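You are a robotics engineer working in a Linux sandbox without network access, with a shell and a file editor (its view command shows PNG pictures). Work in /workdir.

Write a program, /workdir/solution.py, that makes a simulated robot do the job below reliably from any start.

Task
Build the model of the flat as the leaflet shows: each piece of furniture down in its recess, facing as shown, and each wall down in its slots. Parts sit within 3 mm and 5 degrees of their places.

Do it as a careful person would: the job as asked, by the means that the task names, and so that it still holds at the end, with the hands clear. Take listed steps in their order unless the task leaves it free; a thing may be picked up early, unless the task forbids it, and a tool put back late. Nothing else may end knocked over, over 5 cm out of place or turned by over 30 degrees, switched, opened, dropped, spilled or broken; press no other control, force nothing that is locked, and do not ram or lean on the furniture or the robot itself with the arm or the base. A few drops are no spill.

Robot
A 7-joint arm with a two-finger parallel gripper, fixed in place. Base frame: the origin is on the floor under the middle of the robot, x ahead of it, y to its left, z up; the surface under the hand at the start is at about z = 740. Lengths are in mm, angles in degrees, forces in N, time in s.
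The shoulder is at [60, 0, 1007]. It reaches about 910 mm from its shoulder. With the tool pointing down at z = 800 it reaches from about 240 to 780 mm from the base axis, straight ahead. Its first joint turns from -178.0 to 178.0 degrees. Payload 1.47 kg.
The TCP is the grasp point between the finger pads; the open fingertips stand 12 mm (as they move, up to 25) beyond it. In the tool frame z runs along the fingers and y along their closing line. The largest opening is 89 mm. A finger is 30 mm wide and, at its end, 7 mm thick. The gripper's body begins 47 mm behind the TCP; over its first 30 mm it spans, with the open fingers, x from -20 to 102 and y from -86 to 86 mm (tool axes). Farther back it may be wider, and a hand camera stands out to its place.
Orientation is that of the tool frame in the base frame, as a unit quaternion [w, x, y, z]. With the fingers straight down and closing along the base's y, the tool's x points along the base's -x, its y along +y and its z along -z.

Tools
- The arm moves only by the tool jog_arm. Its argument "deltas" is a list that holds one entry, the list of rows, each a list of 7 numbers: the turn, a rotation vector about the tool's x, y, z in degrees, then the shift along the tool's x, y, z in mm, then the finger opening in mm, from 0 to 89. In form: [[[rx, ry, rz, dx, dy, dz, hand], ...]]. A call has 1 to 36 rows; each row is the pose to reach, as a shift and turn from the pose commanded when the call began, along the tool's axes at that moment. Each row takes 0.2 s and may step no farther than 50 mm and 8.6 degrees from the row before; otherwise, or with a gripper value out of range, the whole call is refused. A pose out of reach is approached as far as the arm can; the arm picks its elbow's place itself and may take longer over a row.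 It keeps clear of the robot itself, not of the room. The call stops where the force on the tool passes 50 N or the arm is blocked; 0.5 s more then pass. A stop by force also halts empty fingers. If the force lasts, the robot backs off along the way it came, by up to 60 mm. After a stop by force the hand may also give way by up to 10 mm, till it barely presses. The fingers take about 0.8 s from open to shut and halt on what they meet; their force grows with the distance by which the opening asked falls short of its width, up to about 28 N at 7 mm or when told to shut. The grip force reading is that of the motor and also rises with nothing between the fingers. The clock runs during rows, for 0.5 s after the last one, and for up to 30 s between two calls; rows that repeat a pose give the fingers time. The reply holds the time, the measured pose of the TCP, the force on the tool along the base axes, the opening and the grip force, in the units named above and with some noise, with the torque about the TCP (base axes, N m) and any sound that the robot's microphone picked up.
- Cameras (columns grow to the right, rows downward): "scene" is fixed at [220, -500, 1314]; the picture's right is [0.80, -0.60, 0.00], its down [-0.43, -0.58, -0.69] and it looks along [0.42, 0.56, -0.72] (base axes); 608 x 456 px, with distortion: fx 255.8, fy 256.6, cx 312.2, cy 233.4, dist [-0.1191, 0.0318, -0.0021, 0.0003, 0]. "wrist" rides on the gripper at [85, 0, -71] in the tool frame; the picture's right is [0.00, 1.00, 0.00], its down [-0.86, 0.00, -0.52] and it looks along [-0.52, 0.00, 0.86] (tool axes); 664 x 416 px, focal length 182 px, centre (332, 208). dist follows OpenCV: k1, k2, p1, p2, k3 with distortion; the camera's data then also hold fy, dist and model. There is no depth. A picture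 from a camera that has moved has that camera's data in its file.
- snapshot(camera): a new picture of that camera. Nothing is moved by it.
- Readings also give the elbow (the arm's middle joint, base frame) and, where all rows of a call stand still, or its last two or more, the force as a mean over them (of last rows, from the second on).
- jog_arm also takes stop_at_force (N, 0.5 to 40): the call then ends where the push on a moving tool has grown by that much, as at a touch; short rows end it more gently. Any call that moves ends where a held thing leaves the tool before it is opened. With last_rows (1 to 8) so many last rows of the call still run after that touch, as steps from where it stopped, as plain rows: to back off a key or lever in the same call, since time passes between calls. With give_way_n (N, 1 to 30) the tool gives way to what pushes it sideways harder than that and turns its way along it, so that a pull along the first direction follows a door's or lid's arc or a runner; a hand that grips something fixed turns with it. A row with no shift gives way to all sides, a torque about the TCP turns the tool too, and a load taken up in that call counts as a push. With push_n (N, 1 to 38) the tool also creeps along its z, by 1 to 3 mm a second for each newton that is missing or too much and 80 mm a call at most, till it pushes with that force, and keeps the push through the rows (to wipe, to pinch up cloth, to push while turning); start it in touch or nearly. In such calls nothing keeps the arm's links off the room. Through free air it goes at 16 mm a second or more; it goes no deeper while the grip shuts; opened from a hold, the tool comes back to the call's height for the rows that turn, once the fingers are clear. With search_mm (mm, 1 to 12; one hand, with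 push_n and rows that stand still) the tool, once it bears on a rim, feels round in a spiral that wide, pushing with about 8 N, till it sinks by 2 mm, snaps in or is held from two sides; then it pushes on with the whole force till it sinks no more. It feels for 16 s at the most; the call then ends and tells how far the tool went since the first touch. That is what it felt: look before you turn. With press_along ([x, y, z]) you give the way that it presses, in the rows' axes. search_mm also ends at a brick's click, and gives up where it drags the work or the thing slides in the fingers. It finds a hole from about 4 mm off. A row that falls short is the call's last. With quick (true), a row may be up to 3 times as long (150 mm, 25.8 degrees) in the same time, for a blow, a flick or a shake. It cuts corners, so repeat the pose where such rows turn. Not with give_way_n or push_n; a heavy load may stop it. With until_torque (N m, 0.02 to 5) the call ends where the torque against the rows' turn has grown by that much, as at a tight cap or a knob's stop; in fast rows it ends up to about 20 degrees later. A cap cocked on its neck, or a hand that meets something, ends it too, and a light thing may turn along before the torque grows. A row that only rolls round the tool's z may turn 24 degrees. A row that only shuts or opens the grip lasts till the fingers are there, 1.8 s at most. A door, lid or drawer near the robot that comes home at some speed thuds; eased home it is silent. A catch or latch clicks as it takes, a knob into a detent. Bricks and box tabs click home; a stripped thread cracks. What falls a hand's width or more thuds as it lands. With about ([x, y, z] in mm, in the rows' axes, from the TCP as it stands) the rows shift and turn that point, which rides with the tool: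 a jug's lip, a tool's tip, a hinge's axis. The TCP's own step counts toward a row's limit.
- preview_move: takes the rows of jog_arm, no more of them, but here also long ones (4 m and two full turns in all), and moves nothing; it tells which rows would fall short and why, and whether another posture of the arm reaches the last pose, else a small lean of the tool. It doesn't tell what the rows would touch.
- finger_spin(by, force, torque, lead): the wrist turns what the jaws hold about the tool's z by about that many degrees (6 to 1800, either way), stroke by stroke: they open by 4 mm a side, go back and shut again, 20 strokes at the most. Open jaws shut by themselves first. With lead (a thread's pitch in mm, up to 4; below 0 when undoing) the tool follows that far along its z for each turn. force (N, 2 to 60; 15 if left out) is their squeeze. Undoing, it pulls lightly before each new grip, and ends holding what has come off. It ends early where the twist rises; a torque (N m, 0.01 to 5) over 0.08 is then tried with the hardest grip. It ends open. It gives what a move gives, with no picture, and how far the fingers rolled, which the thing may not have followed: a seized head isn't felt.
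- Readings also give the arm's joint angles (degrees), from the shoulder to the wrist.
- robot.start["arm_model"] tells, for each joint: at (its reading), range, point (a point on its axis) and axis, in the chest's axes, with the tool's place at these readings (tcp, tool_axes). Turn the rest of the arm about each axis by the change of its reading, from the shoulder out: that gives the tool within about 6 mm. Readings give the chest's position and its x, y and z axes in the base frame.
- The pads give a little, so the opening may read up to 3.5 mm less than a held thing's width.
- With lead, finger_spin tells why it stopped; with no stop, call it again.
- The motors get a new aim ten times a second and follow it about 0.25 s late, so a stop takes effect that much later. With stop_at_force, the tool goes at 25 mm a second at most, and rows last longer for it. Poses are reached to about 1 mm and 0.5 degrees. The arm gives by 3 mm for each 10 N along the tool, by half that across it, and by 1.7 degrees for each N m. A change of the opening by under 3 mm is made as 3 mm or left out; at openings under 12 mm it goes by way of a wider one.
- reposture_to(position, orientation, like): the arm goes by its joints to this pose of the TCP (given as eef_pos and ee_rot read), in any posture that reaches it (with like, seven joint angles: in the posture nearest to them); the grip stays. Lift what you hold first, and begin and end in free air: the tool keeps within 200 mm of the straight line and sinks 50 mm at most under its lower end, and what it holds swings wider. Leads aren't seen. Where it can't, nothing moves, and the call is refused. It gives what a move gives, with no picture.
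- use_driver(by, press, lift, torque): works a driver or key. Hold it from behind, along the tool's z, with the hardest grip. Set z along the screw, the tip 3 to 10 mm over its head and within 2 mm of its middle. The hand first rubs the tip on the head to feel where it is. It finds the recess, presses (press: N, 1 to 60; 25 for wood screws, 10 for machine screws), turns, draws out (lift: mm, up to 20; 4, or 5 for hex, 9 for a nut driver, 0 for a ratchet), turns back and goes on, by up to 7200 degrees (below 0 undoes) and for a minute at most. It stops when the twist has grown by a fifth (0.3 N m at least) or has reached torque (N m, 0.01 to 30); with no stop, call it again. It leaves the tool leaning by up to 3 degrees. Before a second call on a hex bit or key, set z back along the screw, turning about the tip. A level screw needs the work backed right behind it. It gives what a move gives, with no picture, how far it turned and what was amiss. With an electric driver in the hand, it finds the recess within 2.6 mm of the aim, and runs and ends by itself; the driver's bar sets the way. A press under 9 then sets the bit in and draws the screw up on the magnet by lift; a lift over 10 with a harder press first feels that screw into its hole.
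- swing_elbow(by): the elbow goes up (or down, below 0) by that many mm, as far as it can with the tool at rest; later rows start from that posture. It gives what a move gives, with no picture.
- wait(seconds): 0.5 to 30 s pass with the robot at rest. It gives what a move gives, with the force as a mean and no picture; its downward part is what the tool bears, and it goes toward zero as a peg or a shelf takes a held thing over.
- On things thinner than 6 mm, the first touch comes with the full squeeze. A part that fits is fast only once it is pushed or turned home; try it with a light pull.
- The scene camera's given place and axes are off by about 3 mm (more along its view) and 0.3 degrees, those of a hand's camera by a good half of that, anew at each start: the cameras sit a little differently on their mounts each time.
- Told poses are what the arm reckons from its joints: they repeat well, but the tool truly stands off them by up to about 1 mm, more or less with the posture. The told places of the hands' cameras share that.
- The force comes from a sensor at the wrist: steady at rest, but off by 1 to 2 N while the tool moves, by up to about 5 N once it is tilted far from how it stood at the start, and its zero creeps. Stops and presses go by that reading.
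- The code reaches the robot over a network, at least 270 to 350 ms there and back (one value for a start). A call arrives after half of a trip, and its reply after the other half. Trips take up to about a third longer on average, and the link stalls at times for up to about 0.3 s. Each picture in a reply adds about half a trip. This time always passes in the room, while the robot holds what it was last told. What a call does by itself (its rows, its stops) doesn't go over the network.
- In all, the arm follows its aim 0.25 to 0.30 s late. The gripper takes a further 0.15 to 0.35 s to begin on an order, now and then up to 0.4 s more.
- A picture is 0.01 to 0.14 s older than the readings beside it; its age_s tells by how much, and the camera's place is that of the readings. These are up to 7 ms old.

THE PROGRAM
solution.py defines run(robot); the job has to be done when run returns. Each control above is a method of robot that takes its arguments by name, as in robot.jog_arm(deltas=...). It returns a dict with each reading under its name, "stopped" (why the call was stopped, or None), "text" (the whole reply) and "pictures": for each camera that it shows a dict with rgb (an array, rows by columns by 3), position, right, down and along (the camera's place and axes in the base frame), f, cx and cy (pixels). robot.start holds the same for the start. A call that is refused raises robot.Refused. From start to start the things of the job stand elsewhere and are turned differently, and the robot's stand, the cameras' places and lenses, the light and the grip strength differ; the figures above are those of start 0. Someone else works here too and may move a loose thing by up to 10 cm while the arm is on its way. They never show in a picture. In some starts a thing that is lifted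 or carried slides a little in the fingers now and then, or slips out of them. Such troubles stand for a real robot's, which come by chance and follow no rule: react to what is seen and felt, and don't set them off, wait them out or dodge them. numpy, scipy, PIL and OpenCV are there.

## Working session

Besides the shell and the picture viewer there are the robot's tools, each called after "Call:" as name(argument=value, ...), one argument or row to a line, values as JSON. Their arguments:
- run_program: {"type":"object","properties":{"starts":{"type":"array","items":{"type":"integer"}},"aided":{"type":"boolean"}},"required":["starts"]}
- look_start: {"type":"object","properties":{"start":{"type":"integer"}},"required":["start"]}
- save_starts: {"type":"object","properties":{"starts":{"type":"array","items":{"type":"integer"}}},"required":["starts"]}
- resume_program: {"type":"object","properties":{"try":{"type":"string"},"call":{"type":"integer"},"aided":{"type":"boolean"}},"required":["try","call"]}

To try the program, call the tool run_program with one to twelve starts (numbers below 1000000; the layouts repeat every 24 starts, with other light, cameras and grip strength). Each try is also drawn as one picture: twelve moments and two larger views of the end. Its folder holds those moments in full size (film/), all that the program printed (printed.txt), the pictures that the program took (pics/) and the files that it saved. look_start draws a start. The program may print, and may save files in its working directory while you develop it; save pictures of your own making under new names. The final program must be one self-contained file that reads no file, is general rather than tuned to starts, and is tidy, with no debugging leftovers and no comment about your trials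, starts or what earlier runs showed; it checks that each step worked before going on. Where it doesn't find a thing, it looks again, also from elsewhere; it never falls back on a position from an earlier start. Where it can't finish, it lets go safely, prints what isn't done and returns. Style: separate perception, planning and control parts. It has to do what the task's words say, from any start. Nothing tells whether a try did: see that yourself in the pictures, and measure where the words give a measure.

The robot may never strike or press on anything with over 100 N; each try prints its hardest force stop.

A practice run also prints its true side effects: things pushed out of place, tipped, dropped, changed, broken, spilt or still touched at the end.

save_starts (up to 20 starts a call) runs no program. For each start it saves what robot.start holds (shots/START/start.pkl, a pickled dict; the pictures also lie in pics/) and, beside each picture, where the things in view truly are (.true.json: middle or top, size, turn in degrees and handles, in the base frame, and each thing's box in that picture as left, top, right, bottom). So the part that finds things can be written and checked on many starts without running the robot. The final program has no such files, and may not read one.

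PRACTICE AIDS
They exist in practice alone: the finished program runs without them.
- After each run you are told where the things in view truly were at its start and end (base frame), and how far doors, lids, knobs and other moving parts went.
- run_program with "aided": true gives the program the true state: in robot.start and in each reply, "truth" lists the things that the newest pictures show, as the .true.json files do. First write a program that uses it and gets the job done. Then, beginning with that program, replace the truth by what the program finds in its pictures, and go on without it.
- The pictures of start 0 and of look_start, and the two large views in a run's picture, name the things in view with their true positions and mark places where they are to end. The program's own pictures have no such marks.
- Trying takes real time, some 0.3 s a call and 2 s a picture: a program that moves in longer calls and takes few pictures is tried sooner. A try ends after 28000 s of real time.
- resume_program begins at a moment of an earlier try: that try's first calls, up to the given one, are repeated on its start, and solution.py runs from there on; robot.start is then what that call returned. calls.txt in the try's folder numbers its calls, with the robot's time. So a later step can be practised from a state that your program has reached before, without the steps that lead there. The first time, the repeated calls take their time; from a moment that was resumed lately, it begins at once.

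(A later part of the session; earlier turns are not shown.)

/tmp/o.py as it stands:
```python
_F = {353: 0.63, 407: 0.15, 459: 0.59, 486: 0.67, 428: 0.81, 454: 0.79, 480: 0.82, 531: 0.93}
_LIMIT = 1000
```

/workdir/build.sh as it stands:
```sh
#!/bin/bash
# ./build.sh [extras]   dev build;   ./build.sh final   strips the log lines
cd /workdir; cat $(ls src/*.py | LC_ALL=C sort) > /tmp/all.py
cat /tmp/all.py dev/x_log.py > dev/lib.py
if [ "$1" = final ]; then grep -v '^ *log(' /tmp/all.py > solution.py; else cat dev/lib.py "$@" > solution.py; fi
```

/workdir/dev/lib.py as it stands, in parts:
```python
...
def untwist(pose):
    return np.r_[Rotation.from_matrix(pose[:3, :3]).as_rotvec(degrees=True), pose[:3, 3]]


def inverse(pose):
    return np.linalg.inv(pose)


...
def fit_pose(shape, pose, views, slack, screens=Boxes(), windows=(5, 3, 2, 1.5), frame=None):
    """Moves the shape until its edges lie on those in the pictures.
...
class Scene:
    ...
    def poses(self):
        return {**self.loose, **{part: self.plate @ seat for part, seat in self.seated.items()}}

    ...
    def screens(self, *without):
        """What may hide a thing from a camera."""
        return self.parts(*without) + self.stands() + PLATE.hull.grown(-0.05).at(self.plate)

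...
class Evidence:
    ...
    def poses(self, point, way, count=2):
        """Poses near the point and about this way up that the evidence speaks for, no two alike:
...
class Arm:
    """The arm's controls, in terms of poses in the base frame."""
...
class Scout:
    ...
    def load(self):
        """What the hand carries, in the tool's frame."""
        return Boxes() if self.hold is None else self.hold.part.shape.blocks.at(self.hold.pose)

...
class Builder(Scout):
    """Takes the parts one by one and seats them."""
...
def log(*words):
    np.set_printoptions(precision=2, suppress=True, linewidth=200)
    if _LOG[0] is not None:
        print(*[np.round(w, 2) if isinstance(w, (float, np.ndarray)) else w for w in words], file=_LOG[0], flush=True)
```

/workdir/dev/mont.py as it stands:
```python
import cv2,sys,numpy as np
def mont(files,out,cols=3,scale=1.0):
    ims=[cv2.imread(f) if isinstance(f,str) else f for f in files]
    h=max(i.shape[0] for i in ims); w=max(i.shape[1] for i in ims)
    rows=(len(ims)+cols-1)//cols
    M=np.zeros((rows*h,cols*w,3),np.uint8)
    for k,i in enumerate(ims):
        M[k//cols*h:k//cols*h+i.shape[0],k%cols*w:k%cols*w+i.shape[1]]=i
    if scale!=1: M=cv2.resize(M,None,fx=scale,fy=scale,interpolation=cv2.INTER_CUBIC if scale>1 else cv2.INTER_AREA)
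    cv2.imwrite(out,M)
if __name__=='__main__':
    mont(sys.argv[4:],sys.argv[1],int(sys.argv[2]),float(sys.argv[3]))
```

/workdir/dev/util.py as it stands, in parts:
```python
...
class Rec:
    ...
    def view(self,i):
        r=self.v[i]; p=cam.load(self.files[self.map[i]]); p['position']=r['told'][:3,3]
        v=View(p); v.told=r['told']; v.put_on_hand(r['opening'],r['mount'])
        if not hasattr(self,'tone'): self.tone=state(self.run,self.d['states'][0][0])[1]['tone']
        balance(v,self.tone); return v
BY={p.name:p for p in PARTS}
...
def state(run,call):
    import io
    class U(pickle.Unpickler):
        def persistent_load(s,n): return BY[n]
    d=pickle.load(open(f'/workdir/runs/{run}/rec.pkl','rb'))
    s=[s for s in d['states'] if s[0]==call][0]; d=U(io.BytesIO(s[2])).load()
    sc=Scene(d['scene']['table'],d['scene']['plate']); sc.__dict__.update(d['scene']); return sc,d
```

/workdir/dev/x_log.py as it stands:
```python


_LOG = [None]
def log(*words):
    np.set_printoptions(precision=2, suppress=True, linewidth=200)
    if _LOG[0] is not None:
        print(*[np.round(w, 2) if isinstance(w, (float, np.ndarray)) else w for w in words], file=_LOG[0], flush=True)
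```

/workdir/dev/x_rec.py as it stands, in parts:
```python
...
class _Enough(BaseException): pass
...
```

View /tmp/a.png

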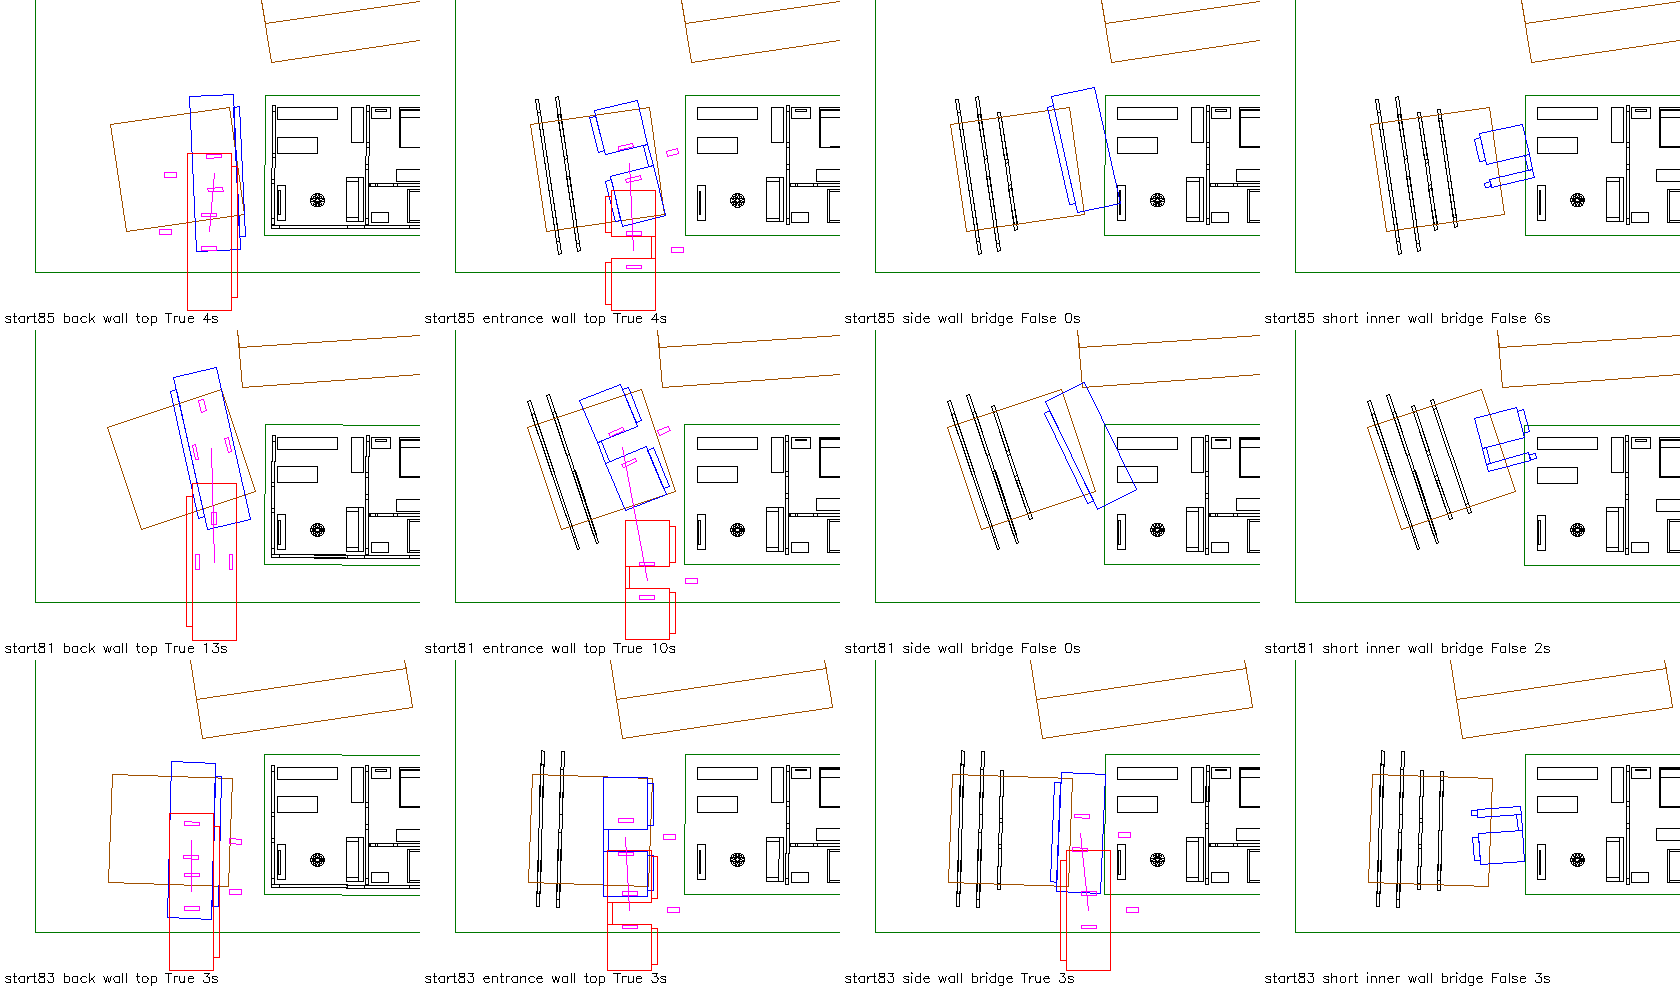

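```bash
cd /workdir; cat > dev/mkres.py <<'E'
import sys,pickle,base64
run,call=sys.argv[1],int(sys.argv[2])
R=pickle.load(open(f'/workdir/runs/{run}/rec.pkl','rb'))
b=[s for s in R['states'] if s[0]==call][0][2]
open('/tmp/res.py','w').write(f'\n_RESUME = {base64.b64encode(b)!r}\n_RESUME_CALL = {call}\n')
E
grep "@call" runs/049_start85/log.txt | tail -4; python3 dev/mkres.py 049_start85 580; ./build.sh dev/x_rec.py /tmp/res.py
```

```text
  @call 565 cpu 112 wall 1056
  @call 580 cpu 112 wall 1071
  @call 598 cpu 150 wall 1127
  @call 616 cpu 189 wall 1197
```

Call:
resume_program(
  try="049_start85",
  call=580,
)

```text
start 85: the program ran to its end; ended at 1389 s after 130 calls; force stops 0; side effects: none; picture: runs/050_start85/film.png
truly, at the start (base frame, mm): model sofa middle [371.0, 109.0, 757.0], turned 133.0 degrees; model coffee table middle [621.0, 65.0, 751.0], turned 51.0 degrees; model tv unit middle [482.0, 133.0, 765.0], turned 47.0 degrees; model bed middle [773.0, 310.0, 760.0], turned 144.0 degrees; model bathtub middle [784.0, 67.0, 754.0], turned -146.0 degrees; model washstand middle [597.0, -86.0, 760.0], turned 4.0 degrees; model desk middle [770.0, 167.0, 765.0], turned 22.0 degrees; model kitchen island middle [537.0, 222.0, 761.0], turned -138.0 degrees; model kitchen counter middle [689.0, 124.0, 761.0], turned 157.0 degrees; model larder middle [617.0, 219.0, 783.0], turned -114.0 degrees; model wardrobe middle [571.0, 96.0, 781.0], turned 14.0 degrees; model long inner wall middle [165.0, 567.0, 798.0], turned 53.0 degrees; model short inner wall middle [197.0, 543.0, 798.0], turned 53.0 degrees; model entrance wall middle [100.0, 614.0, 798.0], turned 53.0 degrees; model side wall middle [132.0, 590.0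, 798.0], turned 53.0 degrees; model back wall middle [36.0, 662.0, 798.0], turned 53.0 degrees
truly, at the end (base frame, mm): model sofa middle [326.0, 309.0, 778.0], turned -135.0 degrees; model coffee table middle [272.0, 361.0, 773.0], turned 51.0 degrees; model tv unit middle [217.0, 408.0, 786.0], turned 45.0 degrees; model bed middle [507.0, 333.0, 781.0], turned -44.0 degrees; model bathtub middle [402.0, 216.0, 775.0], turned 46.0 degrees; model washstand middle [336.0, 248.0, 781.0], turned 136.0 degrees; model desk middle [485.0, 395.0, 786.0], turned -45.0 degrees; model kitchen island middle [321.0, 468.0, 782.0], turned 135.0 degrees; model kitchen counter middle [379.0, 499.0, 782.0], turned -45.0 degrees; model larder middle [434.0, 412.0, 804.0], turned -135.0 degrees; model wardrobe middle [437.0, 267.0, 802.0], turned 136.0 degrees; model long inner wall middle [392.0, 341.0, 805.0], turned 45.0 degrees; model short inner wall middle [406.0, 271.0, 805.0], turned -45.0 degrees; model entrance wall middle [259.0, 473.0, 805.0], turned 45.0 degrees; model side wall middle [476.0, 258.0, 805.0], turned 45.0 degrees; model back wall middle [454.0, 453.0, 805.0], turned 135.0 degrees
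The flat is built.
```

```bash
cd /workdir; grep -v "  view\|in rack" runs/050_start85/log.txt | cut -c1-330 | head -60
```

```text
kitchen counter
  seated 1.3 0.89 0.85 3533 up 1.3 0.88
kitchen island
  seated 0.5 0.94 0.9 3101 up 1.4 0.95
tv unit
  seated 0.6 0.71 0.73 1269 up 1.0 0.77
coffee table
  seated 0.1 1.0 0.95 1061 up -0.1 1.0
sofa
  seated 0.2 0.64 0.74 2411 up -0.3 0.67
desk
  seated 0.5 0.84 0.71 838 up 0.9 0.84
washstand
  seated 0.2 0.79 0.22 730 up 0.7 0.79
bathtub
  seated 0.5 0.85 0.46 1706 up 0.2 0.85
bed
  seated 0.3 0.77 0.59 3496 up 0.7 0.77
wardrobe
  seated 0.2 0.54 0.84 2207 up 1.1 0.55
  seated 0.4 0.63 0.84 7087 up -0.3 0.64
larder
  seated 0.5 0.9 0.96 3215 up -0.2 0.9
back wall
  @call 598 cpu 6 wall 23
  swing by rows
   places [(np.float64(0.65), -69.0, 633.0, 772.0)]
   fallen 0.8 0.94 1.33 90
   fallen 0.8 0.94 1.34 90
  found again back wall [ 44.54 -98.38 -98.38  28.95 694.24 742.72]
  move back wall drag aside
    stop: stopped in row 11: the force on the tool changed by as much as was asked; the commanded pose now lies on the r [ 0.1 -0.5  1.3]
  touch 4.39 [ 0.1 -0.5  1.3]
    stop: stopped in row 4: the arm was blocked (hand on something outside); the commanded pose is now the measured one [-0.4 -0.1  1.9]
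  dragged [32.21 23.44  4.59] [-0.4 -0.1  1.9] time: 1189.7
eef_pos: [-95.0, 685.1, 770.3]
ee_rot: [-0.055, 0.913, 0.387, 0.119]
force: [-0.4, -0.1, 1.9]
torque: [-0.06, 0.08, -0.01]
opening: 60.0
gripper_force: 0.0
joint angles: [107.1, 54.4, -1.8, 70.8, -15.3, 47.9, 69.8]
elbow: [-17.9, 256.8, 1135.1]
joints allow a turn about the tool's z of:
back wall
  @call 627 cpu 49 wall 110
   places [(np.float64(0.65), -59.0, 698.0, 782.0)]
   fallen 0.82 0.94 1.33 90
   fallen 0.82 0.94 1.33 90
  found again back wall [ 43.97 -98.9  -98.9  -52.51 654.21 742.65]
  move back wall aside 6.4
  swing by rows
  grip 6.0 of 6.0 [-0.18 -0.07  1.79] tilt 90.05 [160.6  -0.   50.9]
  hold ref 66
  swing by rows
    stop: stopped in row 9: the force on the tool changed by as much as was asked; the commanded pose now lies on the ro [ 0.4 -0.1  1.4]
  rack 0 -0.5 [ 0.4 -0.1  1.4]
kitchen counter
  seated 0.2 0.89 0.86 3532 up 0.8 0.88
kitchen island
```

View /workdir/runs/050_start85/film.png

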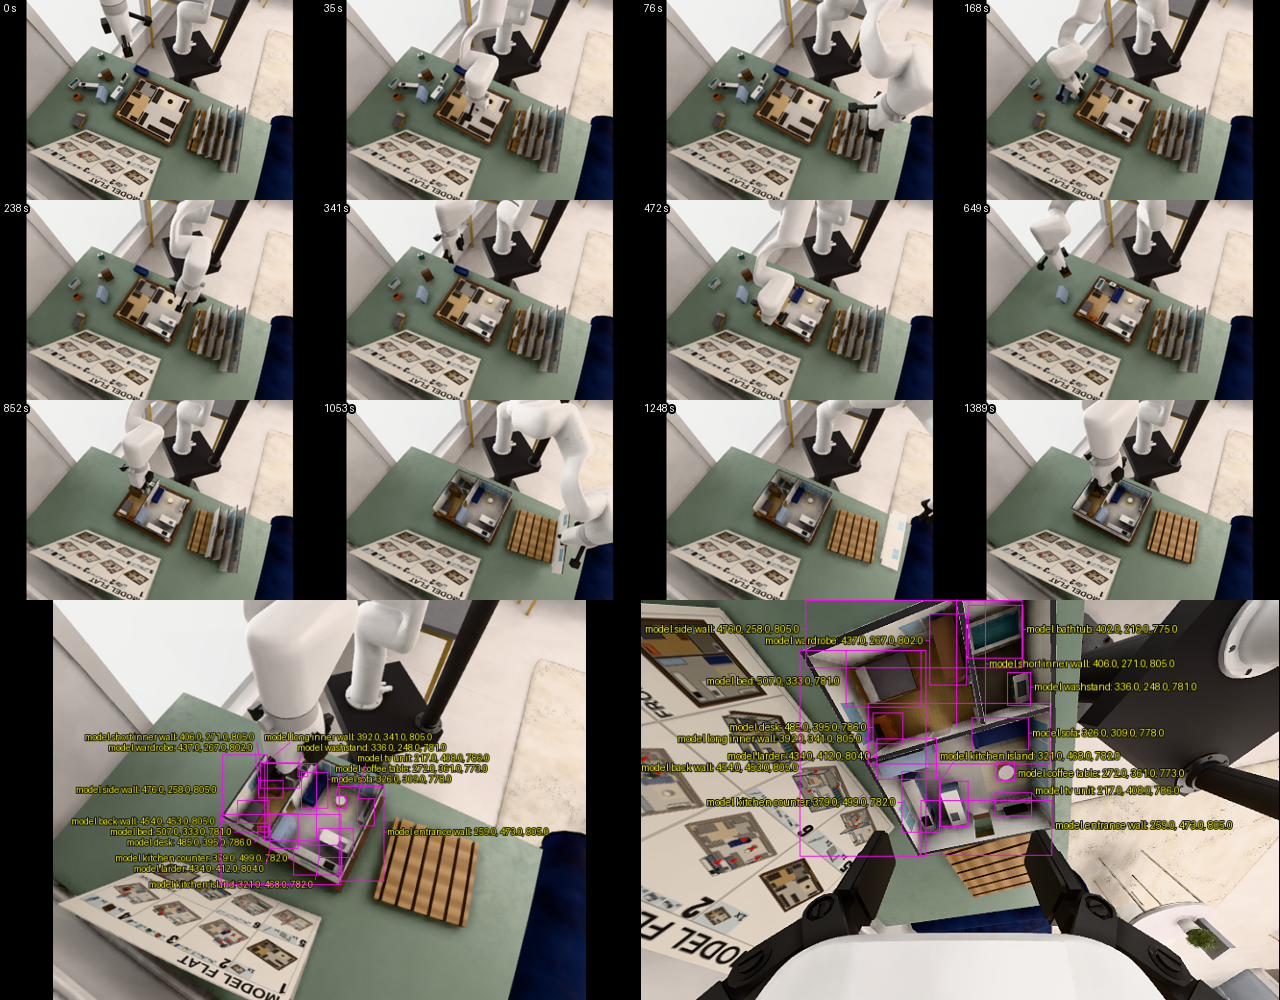

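```bash
cd /workdir; grep -v "  view\|in rack" runs/050_start85/log.txt | cut -c1-200 | sed -n '39,46p;58,200p' | awk '/^[a-z ]+$/ {name=$0; next} /  seated/ {printf "%s:%s ", name, $2; s=1; next} {if (s) print ""; s=0; print}'; echo; sed -n '615,660p' runs/050_start85/calls.txt | cut -c1-60 | tr '\n' ';'; cat runs/050_start85/printed.txt | tail -5
```

```text
torque: [-0.06, 0.08, -0.01]
opening: 60.0
gripper_force: 0.0
joint angles: [107.1, 54.4, -1.8, 70.8, -15.3, 47.9, 69.8]
elbow: [-17.9, 256.8, 1135.1]
joints allow a turn about the tool's z of:
  @call 627 cpu 49 wall 110
kitchen counter:0.2 kitchen island:0.5 tv unit:2.1 coffee table:1.5 sofa:2.0 desk:1.6 washstand:2.4 bathtub:2.5 bed:1.3 wardrobe:1.6 larder:0.8 long inner wall:1.5 short inner wall:1.9 side wall:2.0 entrance wall:1.4 balcony wall:2.2 
  @call 670 cpu 88 wall 211
  found again back wall [  -0.      0.   -126.53   99.62  615.26  747.82]
  move back wall seat 1.9
  sight [-0.    0.   -0.02 -0.44 -0.16 -0.  ] 0.79 0.96
  sight [-0.    0.   -0.02  0.    0.05 -0.  ] 0.87 0.97
  grip 6.0 of 6.0 [ 0.54 -0.73  1.04] tilt 0.23 [-24.     0.    94.61]
  hold ref 44
  wall hold -0.22 1.0
  wall hold -0.16 0.98
  plate [ 0.02 -0.01  0.31  2.18 -0.08 -0.09] 74 0.64
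  wall hold 0.21 1.0
  plate [-0.    0.04 -0.11 -0.4   0.43  0.07] 56 0.93
  insert -0.5 [ 0.    0.02  0.16 -0.44  0.23 -0.48] [-1.59 -1.35  5.72]
back wall:0.3 long inner wall:0.9 short inner wall:0.1 side wall:0.5 entrance wall:1.1 balcony wall:1.5 back wall:0.6 
615 1138.1 s snapshot;616 1141.0 s reposture_to;617 1142.1 s jog_arm;618 1142.5 s snapshot;619 1174.7 s jog_arm;620 1178.8 s reposture_to;621 1180.8 s jog_arm;622 1183.8 s jog_arm;623 1188.3 s jog_arm;624 1189.7 s jog_arm;625 1191.2 s jog_arm;626 1193.2 s jog_arm;627 1195.1 s jog_arm;628 1196.3 s reposture_to;629 1197.4 s jog_arm;630 1197.7 s snapshot;631 1200.2 s jog_arm;632 1200.5 s snapshot;633 1210.1 s reposture_to;634 1211.2 s jog_arm;635 1211.5 s snapshot;636 1214.7 s reposture_to;637 1215.7 s jog_arm;638 1216.0 s snapshot;639 1219.7 s reposture_to;640 1220.8 s jog_arm;641 1221.1 s snapshot;642 1247.5 s jog_arm;643 1252.3 s jog_arm;644 1254.2 s jog_arm;645 1255.9 s jog_arm;646 1258.3 s jog_arm;647 1260.4 s jog_arm;648 1260.7 s snapshot;649 1262.7 s jog_arm;650 1264.3 s jog_arm;651 1269.1 s jog_arm;652 1270.9 s jog_arm;653 1272.3 s jog_arm;654 1276.8 s jog_arm;655 1279.5 s jog_arm;656 1281.3 s jog_arm;657 1284.6 s jog_arm;658 1287.0 s jog_arm;659 1288.6 s jog_arm;660 1292.2 s reposture_to;The flat is built.
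```

```bash
cd /workdir; cat > dev/t54.py <<'E'
from util import *
R=Rec('050_start85'); sc,d=state('050_start85',598)
for i,r in enumerate(R.v[:24]):
    v=R.view(i)
    res=[]
    for n in ['entrance wall','long inner wall','balcony wall']:
        p=BY[n]; P=sc.poses()[p]
        f=fit_pose(p.shape,P,[v],(0.01,0.01,1,3,3,0.01),sc.screens(p),(3,2,1.5))
        res.append((f.count,round(f.share,2),np.round((inverse(sc.plate)@f.pose-inverse(sc.plate)@P)[:2,3],1).tolist()))
    print(i,r['call'],res)
E
python3 dev/t54.py; ls runs/050_start85/film | head -20
```

```text
0 584 [(166, 0.67, [-0.4, 0.2]), (223, 0.83, [-0.4, 0.7]), (223, 0.77, [-0.2, 0.1])]
1 587 [(239, 0.79, [-0.3, 0.0]), (236, 0.81, [-0.1, 0.6]), (256, 0.85, [-0.1, -0.2])]
2 589 [(233, 0.67, [-0.5, 0.1]), (241, 0.82, [-0.3, 0.4]), (252, 0.85, [-0.4, -0.2])]
3 592 [(131, 0.77, [-0.2, 0.4]), (249, 0.85, [-0.1, 0.5]), (283, 0.67, [-0.1, 0.1])]
4 595 [(0, 0.0, [0.0, 0.0]), (160, 0.87, [-0.2, 0.2]), (154, 0.84, [-0.3, 0.2])]
5 598 [(219, 0.71, [-0.2, 0.1]), (235, 0.91, [-0.3, 0.3]), (220, 0.82, [1.0, -0.2])]
6 604 [(232, 0.71, [-0.6, 0.8]), (25, 0.84, [-0.6, 0.9]), (99, 0.87, [-0.4, 0.3])]
7 608 [(213, 0.73, [-0.7, 0.7]), (179, 0.83, [-1.5, 0.9]), (0, 0.0, [0.0, 0.0])]
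8 612 [(0, 0.0, [0.0, 0.0]), (0, 0.0, [0.0, 0.0]), (0, 0.0, [0.0, 0.0])]
9 616 [(34, 0.97, [-0.1, 1.6]), (0, 0.0, [0.0, 0.0]), (33, 0.88, [0.0, 0.2])]
10 619 [(218, 0.7, [-0.7, 1.1]), (202, 0.91, [-0.9, 0.7]), (323, 0.92, [-0.4, 0.6])]
11 631 [(271, 0.64, [-0.1, 1.0]), (12, 0.83, [-0.1, 0.3]), (136, 0.95, [-0.2, 0.7])]
12 633 [(54, 0.85, [-0.8, -0.5]), (0, 0.0, [0.0, 0.0]), (64, 1.0, [-0.9, 0.5])]
13 636 [(0, 0.0, [0.0, 0.0]), (0, 0.0, [0.0, 0.0]), (0, 0.0, [0.0, 0.0])]
14 639 [(159, 0.73, [-0.9, 1.1]), (66, 0.95, [-1.3, 0.8]), (0, 0.0, [0.0, 0.0])]
15 642 [(229, 0.72, [-1.0, -1.0]), (96, 0.93, [-1.0, 0.5]), (47, 0.91, [0.1, 0.7])]
16 650 [(0, 0.0, [0.0, 0.0]), (0, 0.0, [0.0, 0.0]), (0, 0.0, [0.0, 0.0])]
17 665 [(164, 0.7, [1.3, -1.0]), (223, 0.78, [0.9, 0.9]), (217, 0.84, [1.2, 0.4])]
18 668 [(217, 0.81, [1.2, -1.1]), (231, 0.81, [1.2, 0.9]), (251, 0.9, [2.3, 0.0])]
19 670 [(236, 0.69, [1.2, -0.8]), (233, 0.81, [1.3, 1.1]), (273, 0.76, [2.3, 0.2])]
20 673 [(56, 0.71, [1.3, 0.3]), (0, 0.0, [0.0, 0.0]), (23, 0.96, [0.4, 0.6])]
21 675 [(84, 0.77, [1.2, -0.2]), (0, 0.0, [0.0, 0.0]), (121, 0.86, [2.3, 0.5])]
22 678 [(198, 0.7, [1.1, -0.4]), (29, 1.0, [0.2, 0.9]), (98, 0.53, [-0.3, 1.0])]
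23 680 [(138, 0.57, [1.0, -1.2]), (0, 0.0, [0.0, 0.0]), (0, 0.0, [0.0, 0.0])]
00_0s.png
01_35s.png
02_76s.png
03_168s.png
04_238s.png
05_341s.png
06_472s.png
07_649s.png
08_852s.png
09_1053s.png
10_1248s.png
11_1389s.png
```

```bash
cd /workdir; cat > dev/x_trace.py <<'E'

# ---- development: trace every call of a rescue, with scene pictures
_on, _k = [False], [0]
_note0, _drag0, _rack0, _inspect0 = Arm._note, Builder.drag, Builder.pick, Builder.inspect
def _note3(self, reply):
    if _on[0]:
        log("  T", _k[0], np.round(reply["eef_pos"]), "J", np.round(reply["joint angles"]), "E", np.round(reply["elbow"]), "F", np.array(reply["force"]))
        if reply["stopped"] and "blocked" in reply["stopped"]: log(reply["text"])
        if _on[0] == 2:
            cv2.imwrite(f"t{_k[0]:02d}.png", self.robot._r.snapshot(camera="scene")["pictures"]["scene"]["rgb"][:, :, ::-1].astype(np.uint8))
        _k[0] += 1
    _note0(self, reply)
def _drag3(self, d):
    _on[0] = 1; log("  stops", *[untwist(inverse(self.scene.table) @ s) for s in d.stops]); _drag0(self, d); _on[0] = False
def _pick3(self, m):
    _on[0] = 2 if m.rescues_wall and globals().get("_FILM") else False; _rack0(self, m)
def _inspect3(self, parts):
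    if not _k[0] and not globals().get("_did"): return
    _inspect0(self, parts); _on[0] = False
    if globals().get("_FILM"): raise _Enough()
Arm._note, Builder.drag, Builder.pick, Builder.inspect = _note3, _drag3, _pick3, _inspect3
E
echo "_FILM=1" > /tmp/o.py; ./build.sh dev/x_rec.py dev/x_trace.py /tmp/res.py /tmp/o.py
```

```text
(no output)
```

Call:
resume_program(
  try="049_start85",
  call=580,
)

```text
start 85: the program ran to its end; ended at 1274 s after 93 calls; force stops 0; side effects: none; picture: runs/051_start85/film.png
truly, at the start (base frame, mm): model sofa middle [371.0, 109.0, 757.0], turned 133.0 degrees; model coffee table middle [621.0, 65.0, 751.0], turned 51.0 degrees; model tv unit middle [482.0, 133.0, 765.0], turned 47.0 degrees; model bed middle [773.0, 310.0, 760.0], turned 144.0 degrees; model bathtub middle [784.0, 67.0, 754.0], turned -146.0 degrees; model washstand middle [597.0, -86.0, 760.0], turned 4.0 degrees; model desk middle [770.0, 167.0, 765.0], turned 22.0 degrees; model kitchen island middle [537.0, 222.0, 761.0], turned -138.0 degrees; model kitchen counter middle [689.0, 124.0, 761.0], turned 157.0 degrees; model larder middle [617.0, 219.0, 783.0], turned -114.0 degrees; model wardrobe middle [571.0, 96.0, 781.0], turned 14.0 degrees; model long inner wall middle [165.0, 567.0, 798.0], turned 53.0 degrees; model short inner wall middle [197.0, 543.0, 798.0], turned 53.0 degrees; model entrance wall middle [100.0, 614.0, 798.0], turned 53.0 degrees; model side wall middle [132.0, 590.0, 798.0], turned 53.0 degrees; model back wall middle [36.0, 662.0, 798.0], turned 53.0 degrees
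truly, at the end (base frame, mm): model sofa middle [325.0, 311.0, 778.0], turned -135.0 degrees; model coffee table middle [271.0, 363.0, 773.0], turned 51.0 degrees; model tv unit middle [216.0, 411.0, 786.0], turned 45.0 degrees; model bed middle [506.0, 333.0, 781.0], turned -45.0 degrees; model bathtub middle [401.0, 217.0, 775.0], turned 45.0 degrees; model washstand middle [334.0, 250.0, 781.0], turned 135.0 degrees; model desk middle [484.0, 396.0, 786.0], turned -45.0 degrees; model kitchen island middle [321.0, 469.0, 782.0], turned 135.0 degrees; model kitchen counter middle [379.0, 500.0, 782.0], turned -45.0 degrees; model larder middle [434.0, 413.0, 804.0], turned -135.0 degrees; model wardrobe middle [436.0, 268.0, 802.0], turned 135.0 degrees; model long inner wall middle [391.0, 342.0, 805.0], turned 45.0 degrees; model short inner wall middle [405.0, 272.0, 805.0], turned -45.0 degrees; model entrance wall middle [258.0, 475.0, 805.0], turned 45.0 degrees; model side wall middle [475.0, 259.0, 805.0], turned 45.0 degrees; model back wall middle [100.0, 615.0, 798.0], turned 53.0 degrees
```

```bash
cd /workdir; grep -v "  view\|in rack\|fallen\|places" runs/051_start85/log.txt | tr -s ' ' | awk '/^[a-z ]+$/ && !/swing/ {name=$0; next} / seated/ {printf "%s:%s ", name, $2; s=1; next} {if (s) print ""; s=0; print}' | cut -c1-260
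```

```text
 @call 580 cpu 1 wall 0
 swing by rows
 found again back wall [ 44.52 -98.4 -98.4 29.06 694.27 742.86]
 stops [-115.28 -122.75 -15.18 -525.72 -14.8 -1.24] [-115.28 -122.75 -15.18 -525.72 -14.8 -1.24] [-119.27 -119.27 -15.7 -557.83 -139.36 -1.24]
 T 0 [-107. 610. 972.] J [104. 30. 12. 78. -27. 72. -88.] E [ 4. 185. 1234.] F [ 0.3 -0.6 0.9]
 T 1 [-16. 727. 806.] J [ 99. 57. -1. 60. -14. 54. 58.] E [ 16. 271. 1122.] F [ 0.6 -0.7 0.4]
 T 2 [-17. 728. 780.] J [ 99. 59. -1. 60. -14. 51. 58.] E [ 16. 275. 1111.] F [ 0.4 -0.8 0.7]
 T 3 [-17. 728. 770.] J [ 99. 60. -1. 60. -14. 50. 58.] E [ 15. 277. 1106.] F [ 0.2 -0.2 1.2]
 stop: stopped in row 11: the force on the tool changed by as much as was asked; the commanded pose now lies on the r [ 0.2 -0.2 1.2]
 touch 4.14 [ 0.2 -0.2 1.2]
 T 4 [-86. 690. 770.] J [106. 55. -2. 70. -15. 48. 68.] E [ -14. 260. 1132.] F [0.4 0.7 9.1]
 T 5 [-94. 686. 771.] J [107. 54. -2. 71. -15. 48. 69.] E [ -17. 257. 1135.] F [ 0.3 -1.6 5.2]
time: 1145.4
eef_pos: [-94.0, 685.5, 771.3]
ee_rot: [-0.054, 0.911, 0.39, 0.119]
force: [0.3, -1.6, 5.2]
torque: [-0.07, 0.02, -0.02]
opening: 53.6
gripper_force: 2.4
joint angles: [107.1, 54.3, -1.8, 70.7, -15.3, 48.1, 69.4]
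elbow: [-17.0, 257.0, 1134.8]
joints allow a turn about the tool's z of: [0.0, -260.0]
chest position: [0.1, -0.1, 1007.0]
chest axes: [[1.0, 0.0, 0.0], [0.0, 1.0, 0.0001], [0.0, -0.0001, 1.0]]
stops so far: 1
stopped in row 3: the arm was blocked (arm near the robot's body); the commanded pose is now the measured one
 stop: stopped in row 3: the arm was blocked (arm near the robot's body); the commanded pose is now the measured one [ 0.3 -1.6 5.2]
 dragged [33.21 23.84 5.44] [ 0.3 -1.6 5.2] time: 1145.4
eef_pos: [-94.0, 685.5, 771.3]
ee_rot: [-0.054, 0.911, 0.39, 0.119]
force: [0.3, -1.6, 5.2]
torque: [-0.07, 0.02, -0.02]
opening: 53.6
gripper_force: 2.4
joint angles: [107.1, 54.3, -1.8, 70.7, -15.3, 48.1, 69.4]
elbow: [-17.0, 257.0, 1134.8]
joints allow a turn about the tool's z of: [
 T 6 [-94. 686. 800.] J [107. 52. -2. 71. -15. 51. 69.] E [ -15. 251. 1148.] F [ 0.3 -0.5 0.6]
 T 7 [-94. 686. 800.] J [107. 52. -2. 71. -15. 51. 69.] E [ -15. 251. 1148.] F [ 0.4 -0.4 0.6]
 @call 606 cpu 43 wall 81
 found again back wall [ 40.18 -102.19 -102.19 -48.99 649.59 742.62]
 move back wall aside 6.4
 T 8 [-28. 708. 978.] J [ 101. 44. 2. 57. -20. 70. -117.] E [ 13. 235. 1183.] F [ 0.3 -0.7 0.7]
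 swing by rows
 T 9 [-172. 582. 828.] J [ 108. 68. 44. 75. -105. 114. -126.] E [ -61. 261. 1083.] F [-0.2 -0.1 0.7]
 T 10 [-224. 556. 822.] J [ 110. 74. 48. 81. -124. 124. -135.] E [ -77. 261. 1052.] F [-0.2 0. 1.2]
 T 11 [-224. 557. 743.] J [ 112. 88. 49. 71. -132. 123. -134.] E [-87. 258. 985.] F [-0.2 -0.6 0.5]
 T 12 [-201. 577. 743.] J [ 109. 86. 47. 73. -132. 120. -134.] E [-73. 266. 992.] F [-0.3 -0.1 0.6]
 T 13 [-201. 577. 743.] J [ 109. 86. 48. 73. -132. 120. -134.] E [-73. 266. 992.] F [-0.2 0. 0.6]
 grip 6.0 of 6.0 [-0.24 -0.08 0.63] tilt 89.96 [160.6 -0. 50.9]
 hold ref 67
 T 14 [-201. 577. 788.] J [ 106. 80. 50. 79. -131. 122. -135.] E [ -61. 272. 1024.] F [ 0. 0.2 -0.5]
 T 15 [-202. 577. 908.] J [ 101. 66. 56. 89. -127. 125. -142.] E [ -35. 267. 1097.] F [ 0.4 0.1 -0.4]
 swing by rows
 T 16 [-70. 518. 908.] J [ 63. 59. 67. 137. -147. 126. -66.] E [ 136. 255. 1140.] F [ 0.2 -0.2 -0.7]
 T 17 [ 3. 486. 908.] J [ 46. 62. 75. 148. -148. 128. -48.] E [ 206. 227. 1133.] F [ 0. -0.2 -0.3]
 T 18 [ 4. 486. 868.] J [ 51. 64. 67. 146. -151. 129. -45.] E [ 194. 243. 1115.] F [ 0.1 -0.3 0. ]
 T 19 [ 4. 486. 872.] J [ 51. 64. 68. 146. -150. 129. -45.] E [ 195. 242. 1117.] F [ 0.3 0.2 -0.4]
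 T 20 [ 4. 486. 819.] J [ 58. 66. 58. 142. -150. 129. -38.] E [ 168. 262. 1098.] F [-0.1 0.1 -0.2]
 T 21 [ 4. 486. 798.] J [ 61. 68. 55. 139. -151. 130. -36.] E [ 159. 269. 1086.] F [0.2 0.1 1.5]
 stop: stopped in row 9: the force on the tool changed by as much as was asked; the commanded pose now lies on the ro [0.2 0.1 1.5]
 rack 0 -0.2 [0.2 0.1 1.5]
 T 22 [ 4. 486. 798.] J [ 61. 68. 55. 139. -151. 130. -36.] E [ 159. 269. 1086.] F [0.1 0.1 1. ]
 T 23 [ 3. 485. 949.] J [ 43. 55. 82. 149. -140. 124. -49.] E [ 204. 204. 1169.] F [0.1 0. 0.8]
 T 24 [ 3. 485. 949.] J [ 43. 55. 82. 149. -140. 124. -49.] E [ 204. 204. 1169.] F [0. 0. 0.8]
 T 25 [ 3. 485. 988.] J [ 37. 54. 91. 149. -138. 122. -54.] E [ 216. 184. 1181.] F [-0.3 -0.3 1. ]
 T 26 [ 346. 371. 1013.] J [ 49. -4. 7. 115. -10. 66. -104.] E [ 75. 27. 1303.] F [ 0.2 -0.8 0.8]
 T 27 [ 346. 371. 1013.] J [ 49. -4. 7. 115. -10. 66. -104.] E [ 75. 27. 1303.] F [ 0.3 -0.7 0.7]
 T 28 [ 371. 346. 1012.] J [ 41. -6. 3. 118. 10. 64. 115.] E [ 73. 15. 1304.] F [ 0.5 -0.7 0.5]
 T 29 [ 371. 346. 1013.] J [ 41. -6. 3. 118. 10. 64. 115.] E [ 73. 15. 1304.] F [ 0.4 -0.7 0.5]
 T 30 [ 363. 373. 1014.] J [ 44. 0. 7. 108. -0. 71. 111.] E [ 95. 43. 1300.] F [ 0.4 -0.7 0.4]
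kitchen counter:1.3 kitchen island:0.6 tv unit:0.5 coffee table:0.1 sofa:0.4 desk:0.7 washstand:0.3 bathtub:0.6 bed:0.3 wardrobe:0.4 larder:0.4 long inner wall:0.8 short inner wall:0.6 side wall:0.4 entrance wall:0.7 balcony wall:1.2 
TROUBLE out of time
```

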